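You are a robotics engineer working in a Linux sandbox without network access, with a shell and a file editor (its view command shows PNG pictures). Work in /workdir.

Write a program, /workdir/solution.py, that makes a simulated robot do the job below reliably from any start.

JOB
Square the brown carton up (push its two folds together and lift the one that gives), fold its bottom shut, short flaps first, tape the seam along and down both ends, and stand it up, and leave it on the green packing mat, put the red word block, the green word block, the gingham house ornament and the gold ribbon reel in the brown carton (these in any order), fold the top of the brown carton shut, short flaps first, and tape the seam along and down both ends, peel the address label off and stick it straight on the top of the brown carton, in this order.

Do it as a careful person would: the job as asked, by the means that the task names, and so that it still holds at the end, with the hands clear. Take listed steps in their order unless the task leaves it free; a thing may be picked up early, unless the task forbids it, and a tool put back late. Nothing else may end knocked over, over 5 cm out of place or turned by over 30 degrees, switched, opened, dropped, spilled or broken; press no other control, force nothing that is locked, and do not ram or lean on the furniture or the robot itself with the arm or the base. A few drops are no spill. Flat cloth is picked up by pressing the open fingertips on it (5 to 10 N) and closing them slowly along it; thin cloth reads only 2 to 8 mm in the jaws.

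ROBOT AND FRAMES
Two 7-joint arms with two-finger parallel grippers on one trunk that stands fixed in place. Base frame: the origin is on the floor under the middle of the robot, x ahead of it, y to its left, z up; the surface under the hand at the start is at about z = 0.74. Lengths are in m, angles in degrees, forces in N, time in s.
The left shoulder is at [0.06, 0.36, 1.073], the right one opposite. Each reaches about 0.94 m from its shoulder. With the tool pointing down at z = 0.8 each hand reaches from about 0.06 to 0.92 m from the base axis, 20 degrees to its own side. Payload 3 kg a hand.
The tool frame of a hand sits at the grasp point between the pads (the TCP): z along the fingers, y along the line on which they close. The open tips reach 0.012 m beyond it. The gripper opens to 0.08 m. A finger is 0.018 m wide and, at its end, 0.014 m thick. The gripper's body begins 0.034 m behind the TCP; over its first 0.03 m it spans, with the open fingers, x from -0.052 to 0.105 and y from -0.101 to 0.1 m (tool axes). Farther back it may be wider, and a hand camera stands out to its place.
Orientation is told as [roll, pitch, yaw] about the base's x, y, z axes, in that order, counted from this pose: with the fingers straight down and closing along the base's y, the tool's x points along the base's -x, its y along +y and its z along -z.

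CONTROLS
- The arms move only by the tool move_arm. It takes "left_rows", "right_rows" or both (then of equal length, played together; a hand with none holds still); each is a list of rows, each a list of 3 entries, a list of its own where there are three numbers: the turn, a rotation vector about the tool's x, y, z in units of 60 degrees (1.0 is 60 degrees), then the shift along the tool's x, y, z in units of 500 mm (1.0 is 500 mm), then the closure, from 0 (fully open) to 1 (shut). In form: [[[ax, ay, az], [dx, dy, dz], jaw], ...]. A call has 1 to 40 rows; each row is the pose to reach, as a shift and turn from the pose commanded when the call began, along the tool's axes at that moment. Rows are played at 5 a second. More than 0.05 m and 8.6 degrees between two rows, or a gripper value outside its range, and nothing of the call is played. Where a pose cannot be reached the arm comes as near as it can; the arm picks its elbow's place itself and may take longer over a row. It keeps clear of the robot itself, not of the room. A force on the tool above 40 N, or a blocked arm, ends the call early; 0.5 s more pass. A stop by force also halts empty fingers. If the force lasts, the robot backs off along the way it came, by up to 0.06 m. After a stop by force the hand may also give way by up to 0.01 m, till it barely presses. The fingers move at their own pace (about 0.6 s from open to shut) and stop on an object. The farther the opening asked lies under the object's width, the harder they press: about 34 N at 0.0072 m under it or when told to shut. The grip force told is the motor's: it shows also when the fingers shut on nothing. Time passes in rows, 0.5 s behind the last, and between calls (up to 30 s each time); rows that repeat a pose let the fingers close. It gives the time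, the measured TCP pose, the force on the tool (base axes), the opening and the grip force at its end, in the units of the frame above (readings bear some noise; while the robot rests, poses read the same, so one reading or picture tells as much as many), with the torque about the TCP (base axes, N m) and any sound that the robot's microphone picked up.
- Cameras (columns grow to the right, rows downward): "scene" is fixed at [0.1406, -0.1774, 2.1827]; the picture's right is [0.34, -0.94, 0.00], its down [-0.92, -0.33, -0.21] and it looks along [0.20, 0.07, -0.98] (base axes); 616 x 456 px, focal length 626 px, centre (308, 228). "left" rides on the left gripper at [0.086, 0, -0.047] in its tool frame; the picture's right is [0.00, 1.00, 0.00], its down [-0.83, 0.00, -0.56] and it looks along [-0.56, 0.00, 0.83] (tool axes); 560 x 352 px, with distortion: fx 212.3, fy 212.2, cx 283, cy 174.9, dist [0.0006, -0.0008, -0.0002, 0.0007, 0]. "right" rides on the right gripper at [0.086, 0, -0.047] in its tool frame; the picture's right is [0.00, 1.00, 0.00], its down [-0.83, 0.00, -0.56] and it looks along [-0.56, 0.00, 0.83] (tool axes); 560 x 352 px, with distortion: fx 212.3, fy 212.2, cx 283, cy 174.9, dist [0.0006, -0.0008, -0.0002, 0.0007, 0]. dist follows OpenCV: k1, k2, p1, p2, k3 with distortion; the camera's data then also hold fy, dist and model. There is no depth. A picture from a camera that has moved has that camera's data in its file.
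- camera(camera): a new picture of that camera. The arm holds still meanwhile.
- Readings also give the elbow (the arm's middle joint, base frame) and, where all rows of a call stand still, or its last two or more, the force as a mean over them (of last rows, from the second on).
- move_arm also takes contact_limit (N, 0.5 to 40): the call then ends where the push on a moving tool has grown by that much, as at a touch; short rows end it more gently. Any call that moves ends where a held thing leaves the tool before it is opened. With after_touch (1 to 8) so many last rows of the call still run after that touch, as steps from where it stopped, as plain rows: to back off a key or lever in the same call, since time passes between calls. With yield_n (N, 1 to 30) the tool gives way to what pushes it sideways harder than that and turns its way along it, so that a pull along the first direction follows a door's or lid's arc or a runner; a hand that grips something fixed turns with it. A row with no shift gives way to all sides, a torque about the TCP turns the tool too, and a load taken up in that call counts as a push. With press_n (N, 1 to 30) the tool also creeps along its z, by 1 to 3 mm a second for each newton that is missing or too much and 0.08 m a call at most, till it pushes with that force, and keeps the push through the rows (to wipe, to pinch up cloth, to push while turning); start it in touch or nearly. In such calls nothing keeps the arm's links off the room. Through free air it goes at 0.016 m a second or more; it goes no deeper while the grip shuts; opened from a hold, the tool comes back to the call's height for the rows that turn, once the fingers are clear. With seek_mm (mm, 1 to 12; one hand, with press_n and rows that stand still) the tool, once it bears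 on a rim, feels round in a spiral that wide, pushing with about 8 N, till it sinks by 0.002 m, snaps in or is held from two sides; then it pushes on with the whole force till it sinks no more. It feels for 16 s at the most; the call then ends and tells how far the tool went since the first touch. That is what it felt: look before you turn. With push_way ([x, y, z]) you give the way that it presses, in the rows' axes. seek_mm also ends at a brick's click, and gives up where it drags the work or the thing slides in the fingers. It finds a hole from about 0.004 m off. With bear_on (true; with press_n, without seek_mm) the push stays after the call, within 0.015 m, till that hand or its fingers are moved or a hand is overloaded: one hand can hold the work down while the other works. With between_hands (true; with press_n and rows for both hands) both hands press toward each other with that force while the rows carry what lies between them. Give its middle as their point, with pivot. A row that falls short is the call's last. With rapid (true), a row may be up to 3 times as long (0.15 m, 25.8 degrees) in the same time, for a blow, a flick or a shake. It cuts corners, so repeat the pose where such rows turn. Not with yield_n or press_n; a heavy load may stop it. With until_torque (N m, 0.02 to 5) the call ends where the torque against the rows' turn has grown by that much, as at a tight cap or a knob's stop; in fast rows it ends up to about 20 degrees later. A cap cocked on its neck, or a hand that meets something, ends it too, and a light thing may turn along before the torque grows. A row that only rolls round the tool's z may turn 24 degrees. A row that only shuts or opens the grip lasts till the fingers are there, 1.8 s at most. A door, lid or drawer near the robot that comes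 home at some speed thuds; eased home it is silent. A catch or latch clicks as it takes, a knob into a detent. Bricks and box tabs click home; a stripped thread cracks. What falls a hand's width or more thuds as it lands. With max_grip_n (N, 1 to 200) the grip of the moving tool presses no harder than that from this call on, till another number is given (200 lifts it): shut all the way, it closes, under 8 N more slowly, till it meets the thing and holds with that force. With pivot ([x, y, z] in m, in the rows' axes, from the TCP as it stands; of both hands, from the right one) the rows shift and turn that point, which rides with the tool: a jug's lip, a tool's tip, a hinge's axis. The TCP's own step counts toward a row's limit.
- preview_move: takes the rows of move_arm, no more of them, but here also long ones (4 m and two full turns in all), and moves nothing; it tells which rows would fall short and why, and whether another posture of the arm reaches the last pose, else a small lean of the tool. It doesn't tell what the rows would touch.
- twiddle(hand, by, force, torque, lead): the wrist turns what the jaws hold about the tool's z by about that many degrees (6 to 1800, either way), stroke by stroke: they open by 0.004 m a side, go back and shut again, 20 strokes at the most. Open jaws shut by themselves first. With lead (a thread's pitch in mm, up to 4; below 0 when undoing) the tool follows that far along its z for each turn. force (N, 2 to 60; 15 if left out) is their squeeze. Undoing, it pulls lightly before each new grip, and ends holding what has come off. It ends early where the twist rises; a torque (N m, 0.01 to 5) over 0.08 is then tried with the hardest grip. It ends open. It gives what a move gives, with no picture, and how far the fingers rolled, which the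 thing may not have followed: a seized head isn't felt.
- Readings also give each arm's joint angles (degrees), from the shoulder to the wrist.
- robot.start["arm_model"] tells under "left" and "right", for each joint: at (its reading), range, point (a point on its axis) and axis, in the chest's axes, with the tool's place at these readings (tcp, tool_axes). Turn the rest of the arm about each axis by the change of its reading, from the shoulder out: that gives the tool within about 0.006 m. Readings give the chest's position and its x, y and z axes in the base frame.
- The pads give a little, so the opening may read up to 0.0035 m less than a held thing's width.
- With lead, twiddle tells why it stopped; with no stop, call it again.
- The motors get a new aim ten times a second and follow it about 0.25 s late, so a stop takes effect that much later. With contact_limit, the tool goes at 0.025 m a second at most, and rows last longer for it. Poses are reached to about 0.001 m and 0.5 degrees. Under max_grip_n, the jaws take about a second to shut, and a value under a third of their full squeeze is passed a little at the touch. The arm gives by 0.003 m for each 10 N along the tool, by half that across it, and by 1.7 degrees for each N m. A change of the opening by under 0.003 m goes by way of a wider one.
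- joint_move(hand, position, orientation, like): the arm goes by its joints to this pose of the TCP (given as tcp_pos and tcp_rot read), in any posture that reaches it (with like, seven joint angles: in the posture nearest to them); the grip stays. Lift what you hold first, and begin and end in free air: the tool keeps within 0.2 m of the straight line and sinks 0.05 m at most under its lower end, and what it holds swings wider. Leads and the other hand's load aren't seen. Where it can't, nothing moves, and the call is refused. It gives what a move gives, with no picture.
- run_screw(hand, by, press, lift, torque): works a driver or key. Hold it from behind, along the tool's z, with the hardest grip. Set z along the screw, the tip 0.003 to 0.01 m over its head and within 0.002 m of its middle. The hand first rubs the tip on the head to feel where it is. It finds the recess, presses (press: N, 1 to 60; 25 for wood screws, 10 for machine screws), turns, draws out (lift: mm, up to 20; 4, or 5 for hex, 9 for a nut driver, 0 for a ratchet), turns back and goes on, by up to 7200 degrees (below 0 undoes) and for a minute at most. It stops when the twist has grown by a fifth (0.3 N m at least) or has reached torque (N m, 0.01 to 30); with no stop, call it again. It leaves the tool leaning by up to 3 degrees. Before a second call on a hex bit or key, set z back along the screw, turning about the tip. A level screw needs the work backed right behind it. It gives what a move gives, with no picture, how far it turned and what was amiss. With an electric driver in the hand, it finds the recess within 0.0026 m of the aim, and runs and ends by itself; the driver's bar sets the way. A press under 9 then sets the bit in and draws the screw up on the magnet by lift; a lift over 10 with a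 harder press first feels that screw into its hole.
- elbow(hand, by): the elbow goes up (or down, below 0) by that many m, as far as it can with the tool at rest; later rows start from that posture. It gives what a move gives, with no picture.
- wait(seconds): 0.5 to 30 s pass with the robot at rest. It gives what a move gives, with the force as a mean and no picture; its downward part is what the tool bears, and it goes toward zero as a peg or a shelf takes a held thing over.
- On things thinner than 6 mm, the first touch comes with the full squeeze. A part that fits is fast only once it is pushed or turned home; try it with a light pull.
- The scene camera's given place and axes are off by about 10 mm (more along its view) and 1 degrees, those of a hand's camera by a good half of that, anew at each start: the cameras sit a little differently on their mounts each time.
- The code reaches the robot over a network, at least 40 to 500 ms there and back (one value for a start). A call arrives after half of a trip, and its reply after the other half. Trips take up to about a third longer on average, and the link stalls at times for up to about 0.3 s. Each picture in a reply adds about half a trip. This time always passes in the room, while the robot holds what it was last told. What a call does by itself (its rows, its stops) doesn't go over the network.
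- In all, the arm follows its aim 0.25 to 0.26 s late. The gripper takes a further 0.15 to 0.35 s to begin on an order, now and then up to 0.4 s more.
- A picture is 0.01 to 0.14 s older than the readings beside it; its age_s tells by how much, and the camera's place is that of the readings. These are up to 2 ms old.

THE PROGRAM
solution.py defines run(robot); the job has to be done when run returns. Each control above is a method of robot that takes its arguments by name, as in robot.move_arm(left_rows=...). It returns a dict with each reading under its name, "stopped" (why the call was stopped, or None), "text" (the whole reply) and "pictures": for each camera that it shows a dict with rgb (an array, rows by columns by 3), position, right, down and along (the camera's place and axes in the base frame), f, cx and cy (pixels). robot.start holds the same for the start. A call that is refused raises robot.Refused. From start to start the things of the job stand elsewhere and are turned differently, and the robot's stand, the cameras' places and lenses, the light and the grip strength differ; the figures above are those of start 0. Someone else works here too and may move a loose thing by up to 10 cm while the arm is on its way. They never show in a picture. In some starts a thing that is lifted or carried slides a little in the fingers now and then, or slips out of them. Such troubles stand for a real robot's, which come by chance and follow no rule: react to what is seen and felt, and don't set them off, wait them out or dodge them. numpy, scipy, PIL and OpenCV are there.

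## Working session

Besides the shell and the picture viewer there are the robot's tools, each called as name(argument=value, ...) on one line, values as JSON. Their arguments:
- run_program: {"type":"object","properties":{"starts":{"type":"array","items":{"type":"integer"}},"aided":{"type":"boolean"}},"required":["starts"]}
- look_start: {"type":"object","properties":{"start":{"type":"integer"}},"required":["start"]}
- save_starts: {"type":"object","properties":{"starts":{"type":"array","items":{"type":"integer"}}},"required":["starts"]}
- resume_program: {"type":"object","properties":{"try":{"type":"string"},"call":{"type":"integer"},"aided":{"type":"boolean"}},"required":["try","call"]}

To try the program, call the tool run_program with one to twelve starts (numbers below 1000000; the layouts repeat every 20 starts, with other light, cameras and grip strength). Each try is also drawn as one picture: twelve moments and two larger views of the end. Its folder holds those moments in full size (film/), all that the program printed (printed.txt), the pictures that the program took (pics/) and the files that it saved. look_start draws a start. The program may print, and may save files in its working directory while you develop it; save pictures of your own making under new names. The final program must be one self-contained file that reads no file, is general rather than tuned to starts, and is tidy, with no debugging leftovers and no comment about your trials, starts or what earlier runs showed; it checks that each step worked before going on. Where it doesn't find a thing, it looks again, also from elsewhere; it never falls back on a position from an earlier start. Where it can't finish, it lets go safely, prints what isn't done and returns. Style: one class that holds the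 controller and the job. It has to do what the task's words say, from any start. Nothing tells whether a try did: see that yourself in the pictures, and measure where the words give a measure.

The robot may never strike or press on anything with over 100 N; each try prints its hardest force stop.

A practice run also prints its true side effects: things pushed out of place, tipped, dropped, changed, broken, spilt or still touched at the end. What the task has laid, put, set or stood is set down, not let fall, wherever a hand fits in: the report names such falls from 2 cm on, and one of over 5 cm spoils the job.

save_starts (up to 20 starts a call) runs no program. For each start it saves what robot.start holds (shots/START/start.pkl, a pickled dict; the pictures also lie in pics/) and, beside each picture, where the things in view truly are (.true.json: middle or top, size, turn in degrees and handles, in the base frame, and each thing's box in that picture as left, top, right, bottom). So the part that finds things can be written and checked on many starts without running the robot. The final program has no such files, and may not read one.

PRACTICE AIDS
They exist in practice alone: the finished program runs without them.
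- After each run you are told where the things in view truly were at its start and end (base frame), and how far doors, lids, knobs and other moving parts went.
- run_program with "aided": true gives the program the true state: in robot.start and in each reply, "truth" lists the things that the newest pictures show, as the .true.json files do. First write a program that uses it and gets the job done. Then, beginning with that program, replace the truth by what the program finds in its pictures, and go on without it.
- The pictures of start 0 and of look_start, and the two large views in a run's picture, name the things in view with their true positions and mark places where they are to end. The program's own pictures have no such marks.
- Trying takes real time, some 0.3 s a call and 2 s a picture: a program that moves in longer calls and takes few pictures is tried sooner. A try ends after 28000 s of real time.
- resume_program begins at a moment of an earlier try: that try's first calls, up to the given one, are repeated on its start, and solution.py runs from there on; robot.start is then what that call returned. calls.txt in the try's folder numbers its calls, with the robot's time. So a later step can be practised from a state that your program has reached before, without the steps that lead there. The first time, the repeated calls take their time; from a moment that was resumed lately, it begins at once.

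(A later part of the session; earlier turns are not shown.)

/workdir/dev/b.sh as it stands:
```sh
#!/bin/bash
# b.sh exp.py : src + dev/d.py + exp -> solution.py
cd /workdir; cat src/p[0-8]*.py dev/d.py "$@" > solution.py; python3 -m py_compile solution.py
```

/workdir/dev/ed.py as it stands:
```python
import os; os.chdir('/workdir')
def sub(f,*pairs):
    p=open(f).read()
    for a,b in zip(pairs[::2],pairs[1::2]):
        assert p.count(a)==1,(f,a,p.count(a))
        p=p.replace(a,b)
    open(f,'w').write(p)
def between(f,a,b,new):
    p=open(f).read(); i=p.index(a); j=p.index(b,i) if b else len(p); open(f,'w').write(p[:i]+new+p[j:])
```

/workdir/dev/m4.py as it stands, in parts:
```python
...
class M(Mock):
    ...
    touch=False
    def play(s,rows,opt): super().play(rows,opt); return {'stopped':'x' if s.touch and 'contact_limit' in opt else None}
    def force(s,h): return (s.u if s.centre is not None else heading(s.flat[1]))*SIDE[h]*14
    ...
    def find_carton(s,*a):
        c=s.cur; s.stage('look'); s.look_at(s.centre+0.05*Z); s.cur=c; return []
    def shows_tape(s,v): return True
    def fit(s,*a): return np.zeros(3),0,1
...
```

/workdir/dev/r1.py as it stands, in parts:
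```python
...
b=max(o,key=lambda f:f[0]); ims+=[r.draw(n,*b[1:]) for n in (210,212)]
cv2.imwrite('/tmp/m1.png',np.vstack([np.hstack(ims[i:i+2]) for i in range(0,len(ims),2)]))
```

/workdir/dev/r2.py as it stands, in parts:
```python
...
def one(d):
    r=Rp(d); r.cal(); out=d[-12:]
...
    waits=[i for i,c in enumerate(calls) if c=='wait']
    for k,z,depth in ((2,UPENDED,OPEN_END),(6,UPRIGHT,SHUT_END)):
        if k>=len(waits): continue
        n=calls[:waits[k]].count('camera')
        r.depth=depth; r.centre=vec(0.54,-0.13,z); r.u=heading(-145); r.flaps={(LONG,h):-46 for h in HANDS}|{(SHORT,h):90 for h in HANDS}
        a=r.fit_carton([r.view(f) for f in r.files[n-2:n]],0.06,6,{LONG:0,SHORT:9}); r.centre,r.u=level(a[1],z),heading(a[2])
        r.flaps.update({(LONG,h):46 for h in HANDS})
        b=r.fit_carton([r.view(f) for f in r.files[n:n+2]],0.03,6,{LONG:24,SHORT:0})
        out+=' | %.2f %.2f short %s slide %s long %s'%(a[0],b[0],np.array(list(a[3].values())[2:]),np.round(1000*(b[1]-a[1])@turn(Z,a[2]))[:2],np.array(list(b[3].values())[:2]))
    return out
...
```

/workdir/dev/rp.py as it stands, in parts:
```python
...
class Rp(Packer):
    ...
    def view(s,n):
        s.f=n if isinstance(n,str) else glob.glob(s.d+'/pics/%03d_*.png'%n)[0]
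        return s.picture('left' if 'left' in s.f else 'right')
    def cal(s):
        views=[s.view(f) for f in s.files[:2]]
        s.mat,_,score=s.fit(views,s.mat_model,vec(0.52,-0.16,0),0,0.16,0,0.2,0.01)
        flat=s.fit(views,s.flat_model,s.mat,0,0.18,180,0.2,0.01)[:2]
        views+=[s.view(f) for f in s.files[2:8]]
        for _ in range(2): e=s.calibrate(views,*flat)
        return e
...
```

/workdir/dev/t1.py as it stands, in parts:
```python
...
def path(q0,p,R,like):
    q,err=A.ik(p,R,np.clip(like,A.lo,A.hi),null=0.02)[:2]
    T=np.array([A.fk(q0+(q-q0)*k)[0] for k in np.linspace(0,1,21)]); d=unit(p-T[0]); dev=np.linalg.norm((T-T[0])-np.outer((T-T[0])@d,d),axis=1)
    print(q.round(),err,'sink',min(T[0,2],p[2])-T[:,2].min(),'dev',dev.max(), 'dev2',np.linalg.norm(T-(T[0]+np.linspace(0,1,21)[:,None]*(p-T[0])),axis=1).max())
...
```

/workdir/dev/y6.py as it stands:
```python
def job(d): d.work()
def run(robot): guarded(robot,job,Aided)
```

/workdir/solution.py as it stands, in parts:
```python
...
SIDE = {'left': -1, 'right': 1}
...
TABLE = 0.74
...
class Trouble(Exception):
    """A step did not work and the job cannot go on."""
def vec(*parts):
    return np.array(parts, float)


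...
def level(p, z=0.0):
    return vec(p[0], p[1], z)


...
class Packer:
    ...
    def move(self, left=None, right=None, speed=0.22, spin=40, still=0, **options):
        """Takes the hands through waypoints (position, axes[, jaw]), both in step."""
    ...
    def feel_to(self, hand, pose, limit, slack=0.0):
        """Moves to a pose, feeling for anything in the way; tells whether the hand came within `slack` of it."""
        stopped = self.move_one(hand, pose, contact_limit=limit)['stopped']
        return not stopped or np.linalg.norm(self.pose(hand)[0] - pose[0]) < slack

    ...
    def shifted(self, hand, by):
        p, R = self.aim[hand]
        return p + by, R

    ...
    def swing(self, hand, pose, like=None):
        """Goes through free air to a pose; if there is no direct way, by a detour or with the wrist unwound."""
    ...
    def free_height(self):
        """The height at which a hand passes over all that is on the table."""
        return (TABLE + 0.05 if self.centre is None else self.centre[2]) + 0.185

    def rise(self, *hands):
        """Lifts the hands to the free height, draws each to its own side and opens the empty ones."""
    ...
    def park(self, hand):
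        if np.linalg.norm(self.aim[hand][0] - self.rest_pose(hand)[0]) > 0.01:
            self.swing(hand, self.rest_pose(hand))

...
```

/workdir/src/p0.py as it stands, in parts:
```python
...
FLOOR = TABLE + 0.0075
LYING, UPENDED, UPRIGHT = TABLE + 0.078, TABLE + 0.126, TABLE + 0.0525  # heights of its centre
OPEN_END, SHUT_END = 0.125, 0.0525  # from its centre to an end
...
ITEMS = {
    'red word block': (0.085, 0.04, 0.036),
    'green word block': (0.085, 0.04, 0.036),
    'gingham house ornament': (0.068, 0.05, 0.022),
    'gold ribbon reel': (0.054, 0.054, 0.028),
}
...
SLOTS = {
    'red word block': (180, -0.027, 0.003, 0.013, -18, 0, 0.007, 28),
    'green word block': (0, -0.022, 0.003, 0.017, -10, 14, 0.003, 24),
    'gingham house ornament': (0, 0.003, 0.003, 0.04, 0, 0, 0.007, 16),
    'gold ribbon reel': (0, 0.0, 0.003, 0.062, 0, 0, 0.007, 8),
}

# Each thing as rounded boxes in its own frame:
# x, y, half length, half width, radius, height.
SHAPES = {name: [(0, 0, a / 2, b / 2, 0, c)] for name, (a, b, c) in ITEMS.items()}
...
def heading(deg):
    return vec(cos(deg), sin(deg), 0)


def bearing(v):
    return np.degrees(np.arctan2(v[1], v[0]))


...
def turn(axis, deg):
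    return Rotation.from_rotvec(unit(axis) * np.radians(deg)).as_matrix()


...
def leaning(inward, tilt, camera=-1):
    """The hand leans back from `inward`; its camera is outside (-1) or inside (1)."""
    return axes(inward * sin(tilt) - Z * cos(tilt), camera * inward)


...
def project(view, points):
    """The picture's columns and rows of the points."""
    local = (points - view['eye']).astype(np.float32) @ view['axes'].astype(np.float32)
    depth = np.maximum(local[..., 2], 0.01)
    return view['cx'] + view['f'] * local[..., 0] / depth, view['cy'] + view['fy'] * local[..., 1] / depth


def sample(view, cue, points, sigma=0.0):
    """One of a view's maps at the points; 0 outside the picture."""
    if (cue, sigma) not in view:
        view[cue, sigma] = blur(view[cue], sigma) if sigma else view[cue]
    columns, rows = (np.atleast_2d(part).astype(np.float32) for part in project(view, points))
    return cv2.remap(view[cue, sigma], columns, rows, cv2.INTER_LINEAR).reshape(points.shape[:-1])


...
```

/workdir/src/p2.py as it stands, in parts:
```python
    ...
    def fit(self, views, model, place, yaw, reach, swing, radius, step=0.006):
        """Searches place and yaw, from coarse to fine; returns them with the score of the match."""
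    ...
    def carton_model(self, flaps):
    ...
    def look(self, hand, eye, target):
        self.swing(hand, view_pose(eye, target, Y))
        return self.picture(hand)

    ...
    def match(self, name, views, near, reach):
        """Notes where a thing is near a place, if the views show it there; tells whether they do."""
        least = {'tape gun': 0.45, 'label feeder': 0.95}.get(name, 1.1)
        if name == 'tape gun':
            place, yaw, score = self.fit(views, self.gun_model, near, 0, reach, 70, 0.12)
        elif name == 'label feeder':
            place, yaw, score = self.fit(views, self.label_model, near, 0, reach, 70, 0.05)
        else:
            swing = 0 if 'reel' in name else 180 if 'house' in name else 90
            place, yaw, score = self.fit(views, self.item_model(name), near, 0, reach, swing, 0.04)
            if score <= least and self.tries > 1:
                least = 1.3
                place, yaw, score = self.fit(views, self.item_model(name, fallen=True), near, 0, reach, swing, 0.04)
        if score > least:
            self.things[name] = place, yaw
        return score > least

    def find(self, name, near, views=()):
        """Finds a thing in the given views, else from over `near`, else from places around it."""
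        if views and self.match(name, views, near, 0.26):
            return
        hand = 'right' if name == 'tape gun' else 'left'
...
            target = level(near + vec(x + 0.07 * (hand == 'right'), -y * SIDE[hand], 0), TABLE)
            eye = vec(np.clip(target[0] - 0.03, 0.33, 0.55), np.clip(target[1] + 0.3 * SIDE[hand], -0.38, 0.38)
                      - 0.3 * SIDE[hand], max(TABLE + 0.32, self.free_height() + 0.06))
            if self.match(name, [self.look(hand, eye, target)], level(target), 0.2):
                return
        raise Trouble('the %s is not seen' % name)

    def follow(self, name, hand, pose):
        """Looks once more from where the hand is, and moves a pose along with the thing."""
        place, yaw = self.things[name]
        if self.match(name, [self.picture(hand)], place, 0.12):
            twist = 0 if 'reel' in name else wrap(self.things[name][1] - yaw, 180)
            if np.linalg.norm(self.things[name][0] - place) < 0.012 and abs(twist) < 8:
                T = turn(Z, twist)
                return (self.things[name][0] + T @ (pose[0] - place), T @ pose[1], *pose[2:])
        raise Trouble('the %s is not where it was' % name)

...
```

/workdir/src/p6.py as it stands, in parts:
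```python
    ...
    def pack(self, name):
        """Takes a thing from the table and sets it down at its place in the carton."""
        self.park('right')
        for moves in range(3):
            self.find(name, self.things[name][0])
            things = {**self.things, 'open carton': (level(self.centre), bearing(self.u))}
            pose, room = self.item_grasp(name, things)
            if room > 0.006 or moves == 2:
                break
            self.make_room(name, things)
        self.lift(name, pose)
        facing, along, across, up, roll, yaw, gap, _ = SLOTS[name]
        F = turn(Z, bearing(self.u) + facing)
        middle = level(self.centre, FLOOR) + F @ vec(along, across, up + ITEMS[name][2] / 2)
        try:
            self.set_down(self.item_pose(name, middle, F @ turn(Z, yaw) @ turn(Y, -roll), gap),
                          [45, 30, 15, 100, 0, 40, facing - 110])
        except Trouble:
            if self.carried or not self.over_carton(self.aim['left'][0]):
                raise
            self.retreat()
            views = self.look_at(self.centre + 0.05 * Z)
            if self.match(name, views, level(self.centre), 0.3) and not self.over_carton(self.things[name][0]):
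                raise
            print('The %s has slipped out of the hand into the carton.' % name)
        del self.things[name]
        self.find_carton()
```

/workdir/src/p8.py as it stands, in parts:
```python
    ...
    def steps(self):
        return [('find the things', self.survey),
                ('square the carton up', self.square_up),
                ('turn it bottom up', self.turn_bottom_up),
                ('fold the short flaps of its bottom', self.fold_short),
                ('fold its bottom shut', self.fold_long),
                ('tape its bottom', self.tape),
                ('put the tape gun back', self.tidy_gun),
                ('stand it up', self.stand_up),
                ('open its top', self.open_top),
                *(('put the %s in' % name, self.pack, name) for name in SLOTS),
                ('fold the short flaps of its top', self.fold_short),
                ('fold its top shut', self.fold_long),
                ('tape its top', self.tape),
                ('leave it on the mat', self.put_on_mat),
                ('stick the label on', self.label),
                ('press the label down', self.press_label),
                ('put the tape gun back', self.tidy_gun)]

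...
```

```bash
cd /workdir; python3 - <<'EOF'
import sys
sys.path.insert(0,'dev')
from ed import *
s=open('src/p2.py').read()
i=s.index("    def find(self, name, near, views=()):"); j=s.index("    def follow(self")
s=s[:i]+'''    def find(self, name, near, views=()):
        """Finds a thing in the given views, else from over `near`, else from places around it."""
        def seen_from_over(spot):
            target = level(spot + 0.07 * X * (hand == 'right'), TABLE)
            eye = vec(np.clip(target[0] - 0.03, 0.33, 0.55), np.clip(target[1] + 0.3 * SIDE[hand], -0.38, 0.38)
                      - 0.3 * SIDE[hand], max(TABLE + 0.32, self.free_height() + 0.06))
            return self.match(name, [self.look(hand, eye, target)], level(target), 0.2)

        if views and self.match(name, views, near, 0.26):
            return
        hand = 'right' if name == 'tape gun' else 'left'
        for x, y in ((0, 0), (-0.1, 0.06), (0.1, -0.06), (-0.1, -0.14), (-0.05, 0.22), (0.1, 0.1), (0, -0.3)):
            spot = near + vec(x, -y * SIDE[hand], 0)
            if seen_from_over(spot):
                place = self.things[name][0]
                if np.linalg.norm(level(place - spot)) < 0.08 or seen_from_over(place):
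                    return
        raise Trouble('the %s is not seen' % name)

'''+s[j:]
open('src/p2.py','w').write(s)
sub('src/p2.py',"{'tape gun': 0.45,","{'tape gun': 0.52,")
EOF
grep -n "fold_shut\|def find\b\|def find(" dev/y6.py dev/*.py | head; dev/b.sh dev/y6.py; cd dev; OMP_NUM_THREADS=1 timeout 100 python3 m4.py 0 1 2>&1 | tail -18 | cut -c1-100; cd ..; cat src/p[0-9].py > solution.py; cp solution.py final_v3.py; rm -rf src_bak13; cp -r src src_bak13; awk 'length>120' solution.py; python3 -c "import ast;ast.parse(open('solution.py').read())"; diff final_v2.py final_v3.py | head -120
```

```text
dev/t3.py:5:    for m in re.finditer(r'#(\d+)   carton [\d. ]+\[([-\d.]+),([-\d.]+)\] (-?\d+) moved.*\n#\d+ == (pack (?:green|ging|gold)|fold_shut)',log):
dev/y3.py:3:    def find(d,name,*a): d.pic('scene') if name not in d.things else None; d.true_things()
turn_bo0 joint 0:14 1:14 r[14, -16, -9, 160, 78, 34, -161][0.46,-0.274,0.954][('roll_over', 981), ('
fold_sh0 joint 1:24 0:26 r[1, 0, 14, 150, 0, 30, -75][0.48,-0.245,0.893][('fold_short', 1056), ('fol
fold_lo0 joint 1:9 0:10 r[-1, -12, 29, 165, 35, 14, -40][0.425,-0.215,0.908][('fold_long', 1063), ('
tape0    joint 1:13 0:13 r[-24, -11, -3, 161, 22, 15, -41][0.433,-0.56,0.929][('tape', 1243), ('retu
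tidy_gu0 joint 0:99 1:99 None | clr 0:1000None 1:1000None | arm 0:1000 | hand 0:1000
stand_u0 joint 0:3 1:4 r[13, 9, -8, 154, 118, 29, -206][0.46,-0.308,0.822][('roll_over', 981), ('car
open_to1 joint 0:29 1:30 r[-6, 3, 9, 145, 25, 34, -18][0.516,-0.32,0.896][('spread', 1013), ('lower'
packred  joint 1:29 0:35 l[55, 6, -5, 145, -26, 51, -27][0.341,0.095,0.86][('pack', 1378), ('lift', 
packgre  joint 0:11 1:13 l[4, -10, 5, 163, 31, 45, 33][0.359,0.275,0.875][('pack', 1378), ('lift', 1
packgin  joint 0:35 1:35 r[-25, -20, 0, 139, 0, 61, -25][0.45,-0.545,1.08][('park', 452), ('joint_mo
packgol  joint 0:18 1:26 l[36, -2, -2, 156, -13, 31, -42][0.38,0.152,0.867][('pack', 1378), ('lift',
fold_sh1 joint 1:28 0:28 r[-8, 5, 14, 146, 14, 29, -96][0.516,-0.303,0.879][('fold_short', 1056), ('
fold_lo1 joint 0:7 1:7 r[6, -29, 10, 167, 20, 29, -36][0.418,-0.266,0.978][('carry', 946), ('rise', 
tape1    joint 1:13 0:15 r[-24, -11, -3, 161, 22, 15, -41][0.433,-0.56,0.929][('tape', 1243), ('retu
put_on_1 joint 0:6 1:6 r[11, -30, 1, 168, 13, 29, -33][0.418,-0.276,0.978][('carry', 931), ('joint_m
label1   joint 0:4 1:24 l[123, -17, -85, 129, 121, -29, -29][0.527,0.171,1.022][('label', 1500), ('p
press_l1 joint 0:29 1:29 r[-6, -22, 5, 145, 34, 64, -32][0.462,-0.289,1.058][('look_at', 721), ('joi
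tidy_gu1 joint 0:31 1:31 l[18, -25, 0, 143, 0, 62, 18][0.45,0.235,1.08][('park', 452), ('joint_move'
475a476
>             'amber': ramp(yellow, 0.05, 0.25) * ramp(red, 0.02, 0.15),
571c572
<         probes = []
---
>         probes = area('amber', outline(view, place, yaw, ring(0.045, 0.13, 0.026), TABLE + 0.054, 0.012)[0], 0.4)
673c674
<         least = {'tape gun': 0.45, 'label feeder': 0.95}.get(name, 1.1)
---
>         least = {'tape gun': 0.52, 'label feeder': 0.95}.get(name, 1.1)
689a691,696
>         def seen_from_over(spot):
>             target = level(spot + 0.07 * X * (hand == 'right'), TABLE)
>             eye = vec(np.clip(target[0] - 0.03, 0.33, 0.55), np.clip(target[1] + 0.3 * SIDE[hand], -0.38, 0.38)
>                       - 0.3 * SIDE[hand], max(TABLE + 0.32, self.free_height() + 0.06))
>             return self.match(name, [self.look(hand, eye, target)], level(target), 0.2)
> 
693,698c700,705
<         for x, y in ((0, 0), (-0.1, 0.06), (0.1, -0.06), (-0.1, -0.14), (0.1, 0.1), (0, -0.3)):
<             target = level(near + vec(x + 0.07 * (hand == 'right'), -y * SIDE[hand], 0), TABLE)
<             eye = vec(np.clip(target[0] - 0.03, 0.33, 0.55), np.clip(target[1] + 0.3 * SIDE[hand], -0.38, 0.38)
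<                       - 0.3 * SIDE[hand], max(TABLE + 0.32, self.free_height() + 0.06))
<             if self.match(name, [self.look(hand, eye, target)], level(target), 0.2):
<                 return
---
>         for x, y in ((0, 0), (-0.1, 0.06), (0.1, -0.06), (-0.1, -0.14), (-0.05, 0.22), (0.1, 0.1), (0, -0.3)):
>             spot = near + vec(x, -y * SIDE[hand], 0)
>             if seen_from_over(spot):
>                 place = self.things[name][0]
>                 if np.linalg.norm(level(place - spot)) < 0.08 or seen_from_over(place):
>                     return
1035,1037c1042,1046
<         if long and self.move_both(place, sweep[:-4], contact_limit=10 + 5 * self.tries)['stopped']:
<             raise Trouble('the long flaps catch on a short one')
<         self.move_both(place, sweep[-4:] if long else sweep, speed=0.05)
---
>         if long and self.depth == SHUT_END:  # What is packed may hold a short flap up.
>             if self.move_both(place, sweep[:-4], contact_limit=10 + 5 * self.tries)['stopped']:
>                 raise Trouble('the long flaps catch on a short one')
>             sweep = sweep[-4:]
>         self.move_both(place, sweep, speed=0.05)
1045,1052c1054
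<     def fold_shut(self):
<         """Folds the short flaps, turns the carton to where it can be taped, and folds the long ones."""
<         def turn_to(yaw):
<             holds = [(UPRIGHT, PLAIN_HOLD, 0)] if self.centre[2] == UPRIGHT else []
<             self.carry(self.spot(vec(0.54, -0.13, self.centre[2]), yaw, holds, (0.03, 0.02)), yaw)
< 
<         if bearing(self.u) < -125:
<             turn_to(-90)
---
>     def fold_short(self):
1055c1057,1063
<         turn_to(-145)
---
> 
>     def fold_long(self):
>         """Turns the carton to where it can be taped, and folds the long flaps."""
>         yaw = -145
>         if abs(wrap(bearing(self.u) - yaw)) > 10:
>             holds = [(UPRIGHT, PLAIN_HOLD, 0)] if self.centre[2] == UPRIGHT else []
>             self.carry(self.spot(vec(0.54, -0.13, self.centre[2]), yaw, holds, (0.03, 0.02)), yaw)
1057a1066
> 
1550c1559
<                         span = 96 if step in (self.fold_shut, self.tape, self.open_top) else 0
---
>                         span = 96 if step in (self.fold_short, self.fold_long, self.tape, self.open_top) else 0
1562c1571,1572
<                 ('fold its bottom shut', self.fold_shut),
---
>                 ('fold the short flaps of its bottom', self.fold_short),
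>                 ('fold its bottom shut', self.fold_long),
1568c1578,1579
<                 ('fold its top shut', self.fold_shut),
---
>                 ('fold the short flaps of its top', self.fold_short),
>                 ('fold its top shut', self.fold_long),
```

run_program(starts=[300,301,318,306])

```text
start 300: the program ran to its end; ended at 1250 s after 605 calls; force stops 0; side effects: none; picture: runs/087_start300/film.png
truly, at the start (base frame, m): brown carton middle [0.46, -0.153, 0.742], turned -80.0 degrees; green packing mat top [0.466, -0.185, 0.74], turned -90.0 degrees; red word block middle [0.48, 0.196, 0.758], turned 6.0 degrees; brown carton inside top [0.416, -0.161, 0.818], turned -80.0 degrees; green word block middle [0.363, 0.279, 0.758], turned -130.0 degrees; gingham house ornament middle [0.381, 0.039, 0.751], turned -166.0 degrees; gold ribbon reel middle [0.38, 0.152, 0.754], turned 53.0 degrees; address label middle [0.611, 0.14, 0.815], turned -110.0 degrees; label feeder middle [0.647, 0.127, 0.777], turned -110.0 degrees; brown carton back top flap middle [0.574, -0.286, 0.751], turned to 0.0 degrees (shut 90.0, open 0.0); brown carton front top flap middle [0.548, -0.138, 0.742], turned to 0.0 degrees (shut 90.0, open 0.0); brown carton left top flap middle [0.538, -0.104, 0.748], turned to 0.0 degrees (shut 90.0, open 0.0); brown carton back wall middle [0.486, -0.301, 0.751], turned to 178.0 degrees (shut 90.0, open 0.0); brown carton right wall middle [0.492, -0.336, 0.744], turned to 2.0 degrees (shut 90.0, open 0.0); brown carton left wall middle [0.454, -0.119, 0.748], turned to 2.0 degrees (shut 90.0, open 0.0); carton leaflet middle [0.868, -0.277, 0.873], turned -83.0 degrees
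truly, at the end (base frame, m): brown carton middle [0.573, -0.177, 0.792], turned -145.0 degrees; red word block middle [0.496, -0.14, 0.765], turned -52.0 degrees; green word block middle [0.55, -0.1, 0.764], turned -42.0 degrees; gingham house ornament middle [0.532, -0.121, 0.793], turned -145.0 degrees; gold ribbon reel middle [0.531, -0.118, 0.818], turned -102.0 degrees; address label middle [0.611, 0.14, 0.815], turned -110.0 degrees; brown carton back top flap middle [0.488, -0.053, 0.881], turned to 5.1 degrees (shut 90.0, open 0.0); brown carton front top flap middle [0.571, -0.174, 0.881], turned to 5.1 degrees (shut 90.0, open 0.0); brown carton left top flap middle [0.59, -0.07, 0.834], turned to 98.5 degrees (shut 90.0, open 0.0); brown carton right top flap middle [0.47, -0.157, 0.844], turned to 82.5 degrees (shut 90.0, open 0.0); brown carton back wall middle [0.486, -0.05, 0.792], turned to 89.3 degrees (shut 90.0, open 0.0); brown carton left wall middle [0.621, -0.049, 0.792], turned to 90.7 degrees (shut 90.0, open 0.0); brown carton right wall middle [0.438, -0.178, 0.792], turned to 90.7 degrees (shut 90.0, open 0.0); brown carton back bottom flap middle [0.508, -0.081, 0.742], turned to 90.0 degrees (shut 90.0, open 0.0); brown carton front bottom flap middle [0.551, -0.146, 0.742], turned to 90.0 degrees (shut 90.0, open 0.0); brown carton left bottom flap middle [0.589, -0.07, 0.745], turned to 89.7 degrees (shut 90.0, open 0.0)
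truly, parts that move: brown carton back top flap turns from 90 (shut) to 0 (open) degrees: 0 at the start, -83.9 to 33.9 on the way, 5.1 at the end; brown carton front top flap turns from 90 (shut) to 0 (open) degrees: 0 at the start, -84.3 to 19.5 on the way, 5.1 at the end; brown carton left top flap turns from 90 (shut) to 0 (open) degrees: 0 at the start, -87 to 163.3 on the way, 98.5 at the end; brown carton back wall turns from 90 (shut) to 0 (open) degrees: 178 at the start, 45 to 178 on the way, 89.3 at the end; brown carton right wall turns from 90 (shut) to 0 (open) degrees: 2 at the start, 2 to 135 on the way, 90.7 at the end; brown carton left wall turns from 90 (shut) to 0 (open) degrees: 2 at the start, 2 to 135 on the way, 90.7 at the end; brown carton back bottom flap turns from 90 (shut) to 0 (open) degrees: 0 at the start, -85 to 90.4 on the way, 90 at the end; brown carton right bottom flap turns from 90 (shut) to 0 (open) degrees: -0 at the start, -0 to 156.1 on the way, 89.7 at the end
Trying again, because something is in the way of the hand.
Trying again, because the flaps spring back too far.
Trying again, because the long flaps catch on a short one.
Trying again, because the long flaps catch on a short one.
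Trying again, because the long flaps catch on a short one.
Trying again, because the long flaps catch on a short one.
Stopped, because the long flaps catch on a short one. Not done: fold its top shut, tape its top, leave it on the mat, stick the label on, press the label down, put the tape gun back.

start 301: the program ran to its end; ended at 1471 s after 709 calls; force stops 0; side effects: none; picture: runs/087_start301/film.png
truly, at the start (base frame, m): green packing mat top [0.466, -0.185, 0.74], turned -90.0 degrees; red word block middle [0.34, 0.088, 0.758], turned -98.0 degrees; brown carton inside top [0.354, -0.174, 0.818], turned -73.0 degrees; green word block middle [0.342, 0.201, 0.758], turned 87.0 degrees; gingham house ornament middle [0.513, 0.035, 0.751], turned -8.0 degrees; gold ribbon reel middle [0.44, 0.174, 0.754], turned -46.0 degrees; address label middle [0.633, 0.122, 0.815], turned -73.0 degrees; label feeder middle [0.669, 0.134, 0.777], turned -73.0 degrees; red tape gun middle [0.493, -0.475, 0.769], turned -8.0 degrees; brown carton back top flap middle [0.526, -0.278, 0.751], turned to 0.0 degrees (shut 90.0, open 0.0); brown carton back wall middle [0.441, -0.304, 0.751], turned to 178.0 degrees (shut 90.0, open 0.0); carton leaflet middle [0.827, -0.265, 0.873], turned -84.0 degrees; brown carton back bottom flap middle [0.356, -0.33, 0.751], turned to 0.0 degrees (shut 90.0, open 0.0); brown carton front top flap middle [0.482, -0.134, 0.742], turned to 0.0 degrees (shut 90.0, open 0.0); brown carton left top flap middle [0.468, -0.102, 0.748], turned to 0.0 degrees (shut 90.0, open 0.0); brown carton left wall middle [0.386, -0.127, 0.748], turned to 2.0 degrees (shut 90.0, open 0.0)
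truly, at the end (base frame, m): brown carton middle [0.578, -0.157, 0.793], turned -91.0 degrees; address label middle [0.466, -0.163, 0.845], turned 180.0 degrees; red tape gun middle [0.495, -0.477, 0.769], turned -7.0 degrees; label feeder middle [0.669, 0.134, 0.777], turned -73.0 degrees; brown carton right top flap middle [0.499, -0.232, 0.839], turned to 90.8 degrees (shut 90.0, open 0.0); brown carton right wall middle [0.499, -0.27, 0.792], turned to 88.3 degrees (shut 90.0, open 0.0); brown carton left top flap middle [0.503, -0.085, 0.838], turned to 91.1 degrees (shut 90.0, open 0.0); brown carton left wall middle [0.502, -0.047, 0.792], turned to 88.3 degrees (shut 90.0, open 0.0)
truly, parts that move: brown carton back top flap turns from 90 (shut) to 0 (open) degrees: 0 at the start, -84.5 to 90.4 on the way, 90.2 at the end; brown carton back wall turns from 90 (shut) to 0 (open) degrees: 178 at the start, 45 to 178 on the way, 91.7 at the end; brown carton back bottom flap turns from 90 (shut) to 0 (open) degrees: 0 at the start, -85.3 to 90.4 on the way, 89.9 at the end; brown carton front top flap turns from 90 (shut) to 0 (open) degrees: 0 at the start, -84.7 to 90.4 on the way, 90.3 at the end; brown carton left top flap turns from 90 (shut) to 0 (open) degrees: 0 at the start, -86.2 to 153.9 on the way, 91.1 at the end; brown carton left wall turns from 90 (shut) to 0 (open) degrees: 2 at the start, 2 to 135 on the way, 88.3 at the end; brown carton right bottom flap turns from 90 (shut) to 0 (open) degrees: -0 at the start, -0 to 155.3 on the way, 89.8 at the end; brown carton left bottom flap turns from 90 (shut) to 0 (open) degrees: 0 at the start, 0 to 154.3 on the way, 89.7 at the end
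Trying again, because the flaps do not stay open.
The job is done.

start 318: the program ran to its end; ended at 1791 s after 755 calls; force stops 1, the hardest at 40 N; side effects: none; picture: runs/087_start318/film.png
truly, at the start (base frame, m): brown carton middle [0.515, -0.143, 0.742], turned -71.0 degrees; green packing mat top [0.466, -0.185, 0.74], turned -90.0 degrees; red word block middle [0.357, 0.047, 0.758], turned 42.0 degrees; brown carton inside top [0.472, -0.157, 0.818], turned -71.0 degrees; green word block middle [0.356, 0.189, 0.758], turned -128.0 degrees; gingham house ornament middle [0.453, 0.059, 0.751], turned 6.0 degrees; gold ribbon reel middle [0.452, 0.193, 0.754], turned -109.0 degrees; address label middle [0.545, 0.09, 0.815], turned -79.0 degrees; label feeder middle [0.582, 0.098, 0.777], turned -79.0 degrees; brown carton back wall middle [0.563, -0.285, 0.751], turned to 178.0 degrees (shut 90.0, open 0.0); brown carton back bottom flap middle [0.478, -0.313, 0.751], turned to 0.0 degrees (shut 90.0, open 0.0); brown carton back top flap middle [0.647, -0.256, 0.751], turned to 0.0 degrees (shut 90.0, open 0.0); brown carton left top flap middle [0.584, -0.082, 0.748], turned to 0.0 degrees (shut 90.0, open 0.0); red tape gun middle [0.526, -0.504, 0.769], turned -10.0 degrees; brown carton front bottom flap middle [0.43, -0.171, 0.742], turned to 0.0 degrees (shut 90.0, open 0.0); brown carton front top flap middle [0.599, -0.114, 0.742], turned to 0.0 degrees (shut 90.0, open 0.0)
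truly, at the end (base frame, m): brown carton middle [0.576, -0.158, 0.793], turned -91.0 degrees; address label middle [0.466, -0.163, 0.845], turned 179.0 degrees; red tape gun middle [0.526, -0.504, 0.769], turned -9.0 degrees; label feeder middle [0.582, 0.098, 0.777], turned -79.0 degrees; brown carton right top flap middle [0.498, -0.232, 0.838], turned to 91.8 degrees (shut 90.0, open 0.0); brown carton right wall middle [0.498, -0.27, 0.792], turned to 88.7 degrees (shut 90.0, open 0.0); brown carton left top flap middle [0.501, -0.085, 0.839], turned to 90.9 degrees (shut 90.0, open 0.0); brown carton left wall middle [0.501, -0.046, 0.792], turned to 88.7 degrees (shut 90.0, open 0.0)
truly, parts that move: brown carton back wall turns from 90 (shut) to 0 (open) degrees: 178 at the start, 45 to 178 on the way, 91.3 at the end; brown carton back bottom flap turns from 90 (shut) to 0 (open) degrees: 0 at the start, -86.2 to 90.4 on the way, 89.9 at the end; brown carton back top flap turns from 90 (shut) to 0 (open) degrees: 0 at the start, -83.8 to 90.4 on the way, 90.1 at the end; brown carton left top flap turns from 90 (shut) to 0 (open) degrees: 0 at the start, -85.8 to 153.1 on the way, 90.9 at the end; brown carton front bottom flap turns from 90 (shut) to 0 (open) degrees: 0 at the start, -84.7 to 90.5 on the way, 89.9 at the end; brown carton front top flap turns from 90 (shut) to 0 (open) degrees: 0 at the start, -85 to 90.4 on the way, 90.2 at the end; brown carton left wall turns from 90 (shut) to 0 (open) degrees: 2 at the start, 2 to 135 on the way, 88.7 at the end; brown carton left bottom flap turns from 90 (shut) to 0 (open) degrees: 0 at the start, 0 to 156.1 on the way, 89.7 at the end
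Trying again, because the green word block is not in the hand.
Trying again, because a move was stopped: stopped in row 5 (right hand): the force on the tool passed its limit at 40 N (the readings are from after the stop); the commanded pose is now the measured one.
The job is done.

start 306: the program ran to its end; ended at 1498 s after 659 calls; force stops 0; side effects: none; picture: runs/087_start306/film.png
truly, at the start (base frame, m): brown carton middle [0.499, -0.117, 0.742], turned -58.0 degrees; green packing mat top [0.466, -0.185, 0.74], turned -90.0 degrees; red word block middle [0.386, 0.069, 0.758], turned -143.0 degrees; brown carton inside top [0.461, -0.14, 0.818], turned -58.0 degrees; green word block middle [0.341, 0.173, 0.758], turned 46.0 degrees; gingham house ornament middle [0.503, 0.115, 0.751], turned -47.0 degrees; gold ribbon reel middle [0.514, 0.214, 0.754], turned -178.0 degrees; address label middle [0.633, 0.108, 0.815], turned -59.0 degrees; label feeder middle [0.665, 0.128, 0.777], turned -59.0 degrees; brown carton front bottom flap middle [0.424, -0.164, 0.742], turned to 0.0 degrees (shut 90.0, open 0.0); brown carton left bottom flap middle [0.408, -0.132, 0.748], turned to 0.0 degrees (shut 90.0, open 0.0); brown carton left wall middle [0.48, -0.087, 0.748], turned to 2.0 degrees (shut 90.0, open 0.0); brown carton back bottom flap middle [0.504, -0.291, 0.751], turned to 0.0 degrees (shut 90.0, open 0.0); brown carton back wall middle [0.579, -0.243, 0.751], turned to 178.0 degrees (shut 90.0, open 0.0); brown carton front top flap middle [0.574, -0.069, 0.742], turned to 0.0 degrees (shut 90.0, open 0.0); brown carton left top flap middle [0.552, -0.041, 0.748], turned to 0.0 degrees (shut 90.0, open 0.0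)
truly, at the end (base frame, m): brown carton middle [0.564, -0.165, 0.792], turned -146.0 degrees; red word block middle [0.487, -0.123, 0.765], turned 121.0 degrees; green word block middle [0.546, -0.091, 0.764], turned -41.0 degrees; gingham house ornament middle [0.524, -0.105, 0.794], turned -147.0 degrees; gold ribbon reel middle [0.525, -0.108, 0.819], turned 6.0 degrees; address label middle [0.633, 0.108, 0.815], turned -59.0 degrees; brown carton back top flap middle [0.482, -0.04, 0.881], turned to 5.2 degrees (shut 90.0, open 0.0); brown carton front top flap middle [0.564, -0.165, 0.881], turned to 1.1 degrees (shut 90.0, open 0.0); brown carton left top flap middle [0.583, -0.058, 0.832], turned to 100.6 degrees (shut 90.0, open 0.0); brown carton right top flap middle [0.461, -0.144, 0.844], turned to 82.5 degrees (shut 90.0, open 0.0); brown carton back wall middle [0.48, -0.037, 0.793], turned to 88.9 degrees (shut 90.0, open 0.0); brown carton left wall middle [0.614, -0.038, 0.792], turned to 91.1 degrees (shut 90.0, open 0.0); brown carton right wall middle [0.429, -0.164, 0.792], turned to 91.1 degrees (shut 90.0, open 0.0); brown carton back bottom flap middle [0.501, -0.068, 0.742], turned to 89.9 degrees (shut 90.0, open 0.0); brown carton front bottom flap middle [0.542, -0.134, 0.742], turned to 89.9 degrees (shut 90.0, open 0.0); brown carton left bottom flap middle [0.582, -0.059, 0.746], turned to 89.7 degrees (shut 90.0, open 0.0)
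truly, parts that move: brown carton front bottom flap turns from 90 (shut) to 0 (open) degrees: 0 at the start, -85 to 90.4 on the way, 89.9 at the end; brown carton left bottom flap turns from 90 (shut) to 0 (open) degrees: 0 at the start, 0 to 156.1 on the way, 89.7 at the end; brown carton left wall turns from 90 (shut) to 0 (open) degrees: 2 at the start, 2 to 135 on the way, 91.1 at the end; brown carton back bottom flap turns from 90 (shut) to 0 (open) degrees: 0 at the start, -85.9 to 90.4 on the way, 89.9 at the end; brown carton back wall turns from 90 (shut) to 0 (open) degrees: 178 at the start, 45 to 178 on the way, 88.9 at the end; brown carton front top flap turns from 90 (shut) to 0 (open) degrees: 0 at the start, -84.7 to 14.5 on the way, 1.1 at the end; brown carton left top flap turns from 90 (shut) to 0 (open) degrees: 0 at the start, -85.5 to 166 on the way, 100.6 at the end; brown carton back top flap turns from 90 (shut) to 0 (open) degrees: 0 at the start, -84.8 to 35.3 on the way, 5.2 at the end
Trying again, because a move was stopped: stopped in row 1 (left hand): the held thing left the tool; the commanded pose is now the measured one.
Trying again, because a move was stopped: stopped in row 8 (left hand): the held thing left the tool; the commanded pose is now the measured one.
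Trying again, because the flaps spring back too far.
Trying again, because the long flaps catch on a short one.
Trying again, because the long flaps catch on a short one.
Trying again, because the long flaps catch on a short one.
Trying again, because the long flaps catch on a short one.
Stopped, because the long flaps catch on a short one. Not done: fold its top shut, tape its top, leave it on the mat, stick the label on, press the label down, put the tape gun back.
```

```bash
cd /workdir/dev; cat > r4.py <<'EOF'
from rp import *
import multiprocessing as mp
def one(d):
    r=Rp(d); r.cal(); out=d[-3:]; ims=[]
    calls=[l.split()[3] for l in open(d+'/calls.txt') if l[0].isdigit()]
    waits=[i for i,c in enumerate(calls) if c=='wait']
    k=4+(d[-3:]=='301')
    a,b=(calls[:waits[j]].count('camera') for j in (k,k+1))
    r.depth=SHUT_END; r.centre=level(r.mat+vec(0.04,0.03,0),UPRIGHT); r.u=heading(-90); r.flaps=dict.fromkeys(r.flaps,-46)
    first=True
    for n in range(a+2,b):
        if 'right' not in r.files[n]: continue
        vs=[r.view(f) for f in r.files[n-1:n+1]]
        if first:
            p,y,s=r.fit(vs,r.carton_model(r.flaps),level(r.centre),-90,0.08,3,0.13); r.centre=level(p,UPRIGHT); r.u=heading(y); first=False
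        c=level(r.centre); T=turn(Z,bearing(r.u))
        # top view of the plane of the blocks' tops
        xs,ys=np.meshgrid(np.arange(-0.08,0.0801,0.0005),np.arange(0.06,-0.0601,-0.0005))
        P=c+Z*(FLOOR+0.036)+np.stack([xs,ys,0*xs],-1)@T.T
        im=np.array(Image.open(r.files[n-1]).convert('RGB'))[:,:,::-1].copy()
        u,w=project(vs[0],P); t=cv2.remap(im,u.astype(np.float32),w.astype(np.float32),cv2.INTER_CUBIC)
        t=np.clip(t*1.7,0,255).astype(np.uint8)
        for x in (-0.06,-0.04,-0.02,0,0.02,0.04,0.06): cv2.line(t,(int((x+0.08)*2000),0),(int((x+0.08)*2000),240),(0,255,255) if abs(x)>0.05 else (120,120,0),1)
        cv2.putText(t,out+' '+os.path.basename(r.files[n])[:3],(5,15),0,0.5,(255,255,255),1); ims.append(t)
    ims=(ims+[ims[0]*0]*6)[:6]
    return np.hstack(ims)
with mp.Pool(2) as p:
    cv2.imwrite('/tmp/m1.png',np.vstack(p.map(one,['/workdir/runs/087_start300','/workdir/runs/087_start306','/workdir/runs/087_start318','/workdir/runs/086_start314'])))
EOF
time OMP_NUM_THREADS=1 timeout 100 python3 r4.py
```

```text
real	0m10.116s
user	0m18.276s
sys	0m0.509s
```

View /tmp/m1.png

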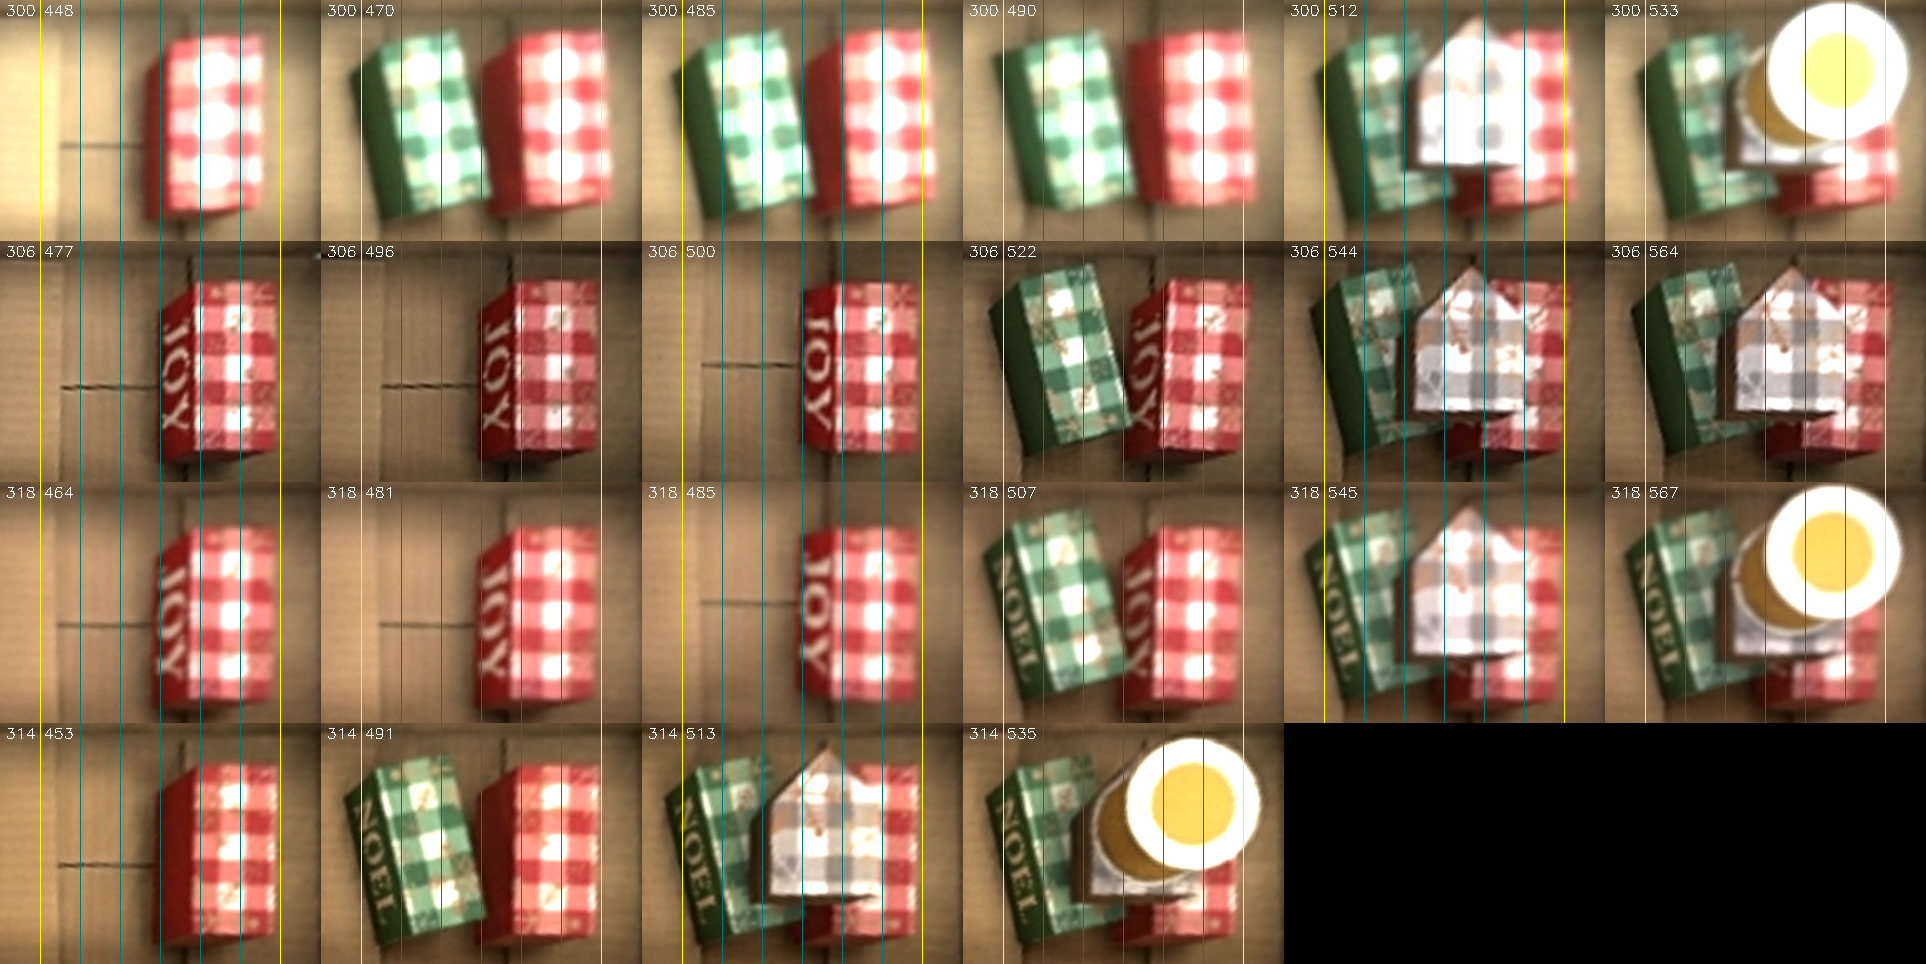

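```bash
cd /workdir; cat >> src/p6.py <<'EOF'

    def red_edge(self, view):
        """How far the red block's top reaches from the carton's middle, in a view of the left hand."""
        steps = np.arange(0.045, 0.075, 0.0005)
        rows = np.outer(np.linspace(-0.036, 0.036, 19), np.cross(Z, self.u))
        points = level(self.centre, FLOOR + ITEMS['red word block'][2]) + rows[:, None] + np.outer(steps, self.u)
        return steps[0] + 0.0005 * np.percentile((sample(view, 'pale', points) > 0.5).sum(axis=1), 80)

    def close_up_blocks(self):
        """Slides the red block inward under one closing finger, if it lies where a short flap has to swing."""
        for _ in range(3):
            if self.red_edge(self.find_carton()[0]) < FLAP_ROOM:
                return
            self.park('right')
            F = turn(Z, bearing(self.u))
            p, R = level(self.centre, FLOOR + 0.053) + 0.006 * F[:, 1], F @ turn(Y, 2.5) @ leaning(Y, 24, camera=1)
            self.swing('left', (level(p, self.free_height()), R), PACKING_POSTURES[0])
            self.move(left=(p + 0.05 * Z, R, 0.0), speed=0.1)
            if not self.feel_to('left', (p - 0.008 * Z, R), 4, 0.016):
                raise Trouble('something is in the way of the hand')
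            for jaw in (0.0, 0.09, 0.18, 0.27):
                self.move(left=(*self.aim['left'], jaw), still=6, press_n=6, push_way=(R.T @ -Z).tolist())
            self.move(left=self.shifted('left', 0.04 * Z), speed=0.04)
            self.rise('left')
        print('The red word block may lie in the way of a flap.')
EOF
python3 - <<'EOF'
import sys
sys.path.insert(0,'dev')
from ed import *
sub('src/p6.py',"[45, 30, 15, 100, 0, 40, facing - 110])","PACKING_POSTURES[facing])")
sub('src/p0.py',"""
# Each thing as rounded boxes""","""PACKING_POSTURES = {facing: [45, 30, 15, 100, 0, 40, facing - 110] for facing in (0, 180)}
FLAP_ROOM = 0.0595  # how far from the middle a block may reach, with the short flap swinging past it

# Each thing as rounded boxes""")
sub('src/p8.py',"""        return [('find the things', self.survey),""","""        packing = [('put the %s in' % name, self.pack, name) for name in SLOTS]
        packing.insert(2, ('close the blocks up', self.close_up_blocks))
        return [('find the things', self.survey),""",
"""*(('put the %s in' % name, self.pack, name) for name in SLOTS),""","*packing,")
EOF
cd dev; cat > r5.py <<'EOF'
from rp import *
import multiprocessing as mp
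def one(d):
    r=Rp(d); r.cal(); out=d[-3:]
    calls=[l.split()[3] for l in open(d+'/calls.txt') if l[0].isdigit()]
    waits=[i for i,c in enumerate(calls) if c=='wait']
    k=4+(d[-3:]=='301')
    a,b=(calls[:waits[j]].count('camera') for j in (k,k+1))
    r.depth=SHUT_END; r.centre=level(r.mat+vec(0.04,0.03,0),UPRIGHT); r.u=heading(-90); r.flaps=dict.fromkeys(r.flaps,-46)
    reach=0.08
    for n in range(a+2,b):
        if 'right' not in r.files[n]: continue
        vs=[r.view(f) for f in r.files[n-1:n+1]]
        p,y,s=r.fit(vs,r.carton_model(r.flaps),level(r.centre),bearing(r.u),reach,2,0.13); r.centre=level(p,UPRIGHT); r.u=heading(y); reach=0.006
        out+=' %s:%.1f'%(os.path.basename(r.files[n])[:3],1000*r.red_edge(vs[0]))
    return out
with mp.Pool(2) as p:
    for o in p.imap(one,[d for d in sorted(glob.glob('/workdir/runs/08[467]_start*')) if d[-3:] not in('309','325')]): print(o,flush=True)
EOF
OMP_NUM_THREADS=1 timeout 60 python3 r5.py; cd ..; sed -i "s/    def shows_tape(s,v): return True/    def shows_tape(s,v): return True\n    def red_edge(s,v): return 0.07/; s/s.cur=c; return \[\]/s.cur=c; return [0]/; s/return {'stopped':'x' if s.touch/return {'stopped':'x' if s.touch/" dev/m4.py; dev/b.sh dev/y6.py; cd dev; OMP_NUM_THREADS=1 timeout 40 python3 m4.py 0 19 2>&1 | grep -v "^fold\|^tape" | cut -c1-200 | tail -14; cd ..; cat src/p[0-9].py > solution.py; awk 'length>120' solution.py
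```

```text
305 421:45.0 425:45.0 446:52.5 468:65.4 490:66.2 512:65.0
315 431:49.7 453:49.7 491:49.5 513:59.0
319 466:57.5 487:60.0 509:60.2 531:59.0
307 484:59.5 506:59.0 528:58.4 550:60.7
314 453:59.4 491:59.7 513:58.7 535:60.0
339 427:49.0 450:50.5 471:50.0 493:58.7
300 448:52.0 470:64.9 485:65.2 490:65.7 512:65.0 533:65.7
301 559:60.5
306 477:58.5 496:58.0 500:58.0 522:62.2 544:62.7 564:62.0 568:62.5 589:61.2
318 464:57.2 481:57.2 485:57.5 507:58.0 545:57.5 567:60.2
look     joint 0:29 19:29 r[-6, -26, 3, 145, 32, 68, -31][0.447,-0.294,1.084][('look_at', 723), ('joint_move', 396)] | clr 0:206l:feeder 19:206l:feeder | arm 0:281 | hand 0:108
turn_bo0 joint 0:14 19:14 r[14, -16, -9, 160, 78, 34, -161][0.46,-0.274,0.954][('roll_over', 983), ('carry', 939)] | clr 0:13l:feeder 19:13l:feeder | arm 0:249 | hand 0:148
tidy_gu0 joint 0:99 19:99 None | clr 0:1000None 19:1000None | arm 0:1000 | hand 0:1000
stand_u0 joint 0:3 19:3 r[13, 9, -8, 154, 118, 29, -206][0.46,-0.308,0.822][('roll_over', 983), ('carry', 942)] | clr 0:13l:feeder 19:15l:block | arm 0:234 | hand 0:148
open_to1 joint 19:29 0:29 r[-6, 3, 9, 145, 25, 34, -18][0.516,-0.32,0.896][('spread', 1015), ('lower', 445)] | clr 0:22r:gun 19:44l:block | arm 0:198 | hand 0:31
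packred  joint 0:35 19:35 r[-25, -20, 0, 139, 0, 61, -25][0.45,-0.545,1.08][('park', 454), ('joint_move', 396)] | clr 19:15l:feeder 0:19l:feeder | arm 0:392 | hand 19:168
packgre  joint 0:11 19:35 l[4, -10, 5, 163, 31, 45, 33][0.359,0.275,0.875][('pack', 1380), ('lift', 1318)] | clr 19:18l:ornament 0:50l:reel | arm 0:263 | hand 0:171
close_u1 joint 0:35 19:35 r[-25, -20, 0, 139, 0, 61, -25][0.45,-0.545,1.08][('park', 454), ('joint_move', 396)] | clr 0:67l:table 19:67l:table | arm 19:290 | hand 19:160
packgin  joint 19:27 0:38 l[28, 2, -5, 147, -31, 31, -74][0.482,0.202,0.89][('pack', 1380), ('lift', 1318)] | clr 19:21l:reel 0:45l:table | arm 19:298 | hand 0:161
packgol  joint 0:18 19:35 l[36, -2, -2, 156, -13, 31, -42][0.38,0.152,0.867][('pack', 1380), ('lift', 1318)] | clr 19:18l:feeder 0:59l:table | arm 0:308 | hand 0:162
put_on_1 joint 0:6 19:6 r[11, -30, 1, 168, 13, 29, -33][0.418,-0.276,0.978][('carry', 933), ('joint_move', 396)] | clr 19:26l:feeder 0:38l:feeder | arm 0:258 | hand 0:163
label1   joint 0:4 19:15 l[123, -17, -85, 129, 121, -29, -29][0.527,0.171,1.022][('label', 1527), ('peel_label', 1450)] | clr 0:59l:table 19:59l:table | arm 0:205 | hand 0:18
press_l1 joint 0:29 19:34 r[-6, -22, 5, 145, 34, 64, -32][0.462,-0.289,1.058][('look_at', 723), ('joint_move', 396)] | clr 19:129l:feeder 0:130l:table | arm 0:323 | hand 0:108
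tidy_gu1 joint 0:31 19:31 l[18, -25, 0, 143, 0, 62, 18][0.45,0.235,1.08][('park', 454), ('joint_move', 396)] | clr 0:252l:feeder 19:252l:feeder | arm 0:615 | hand 0:576
```

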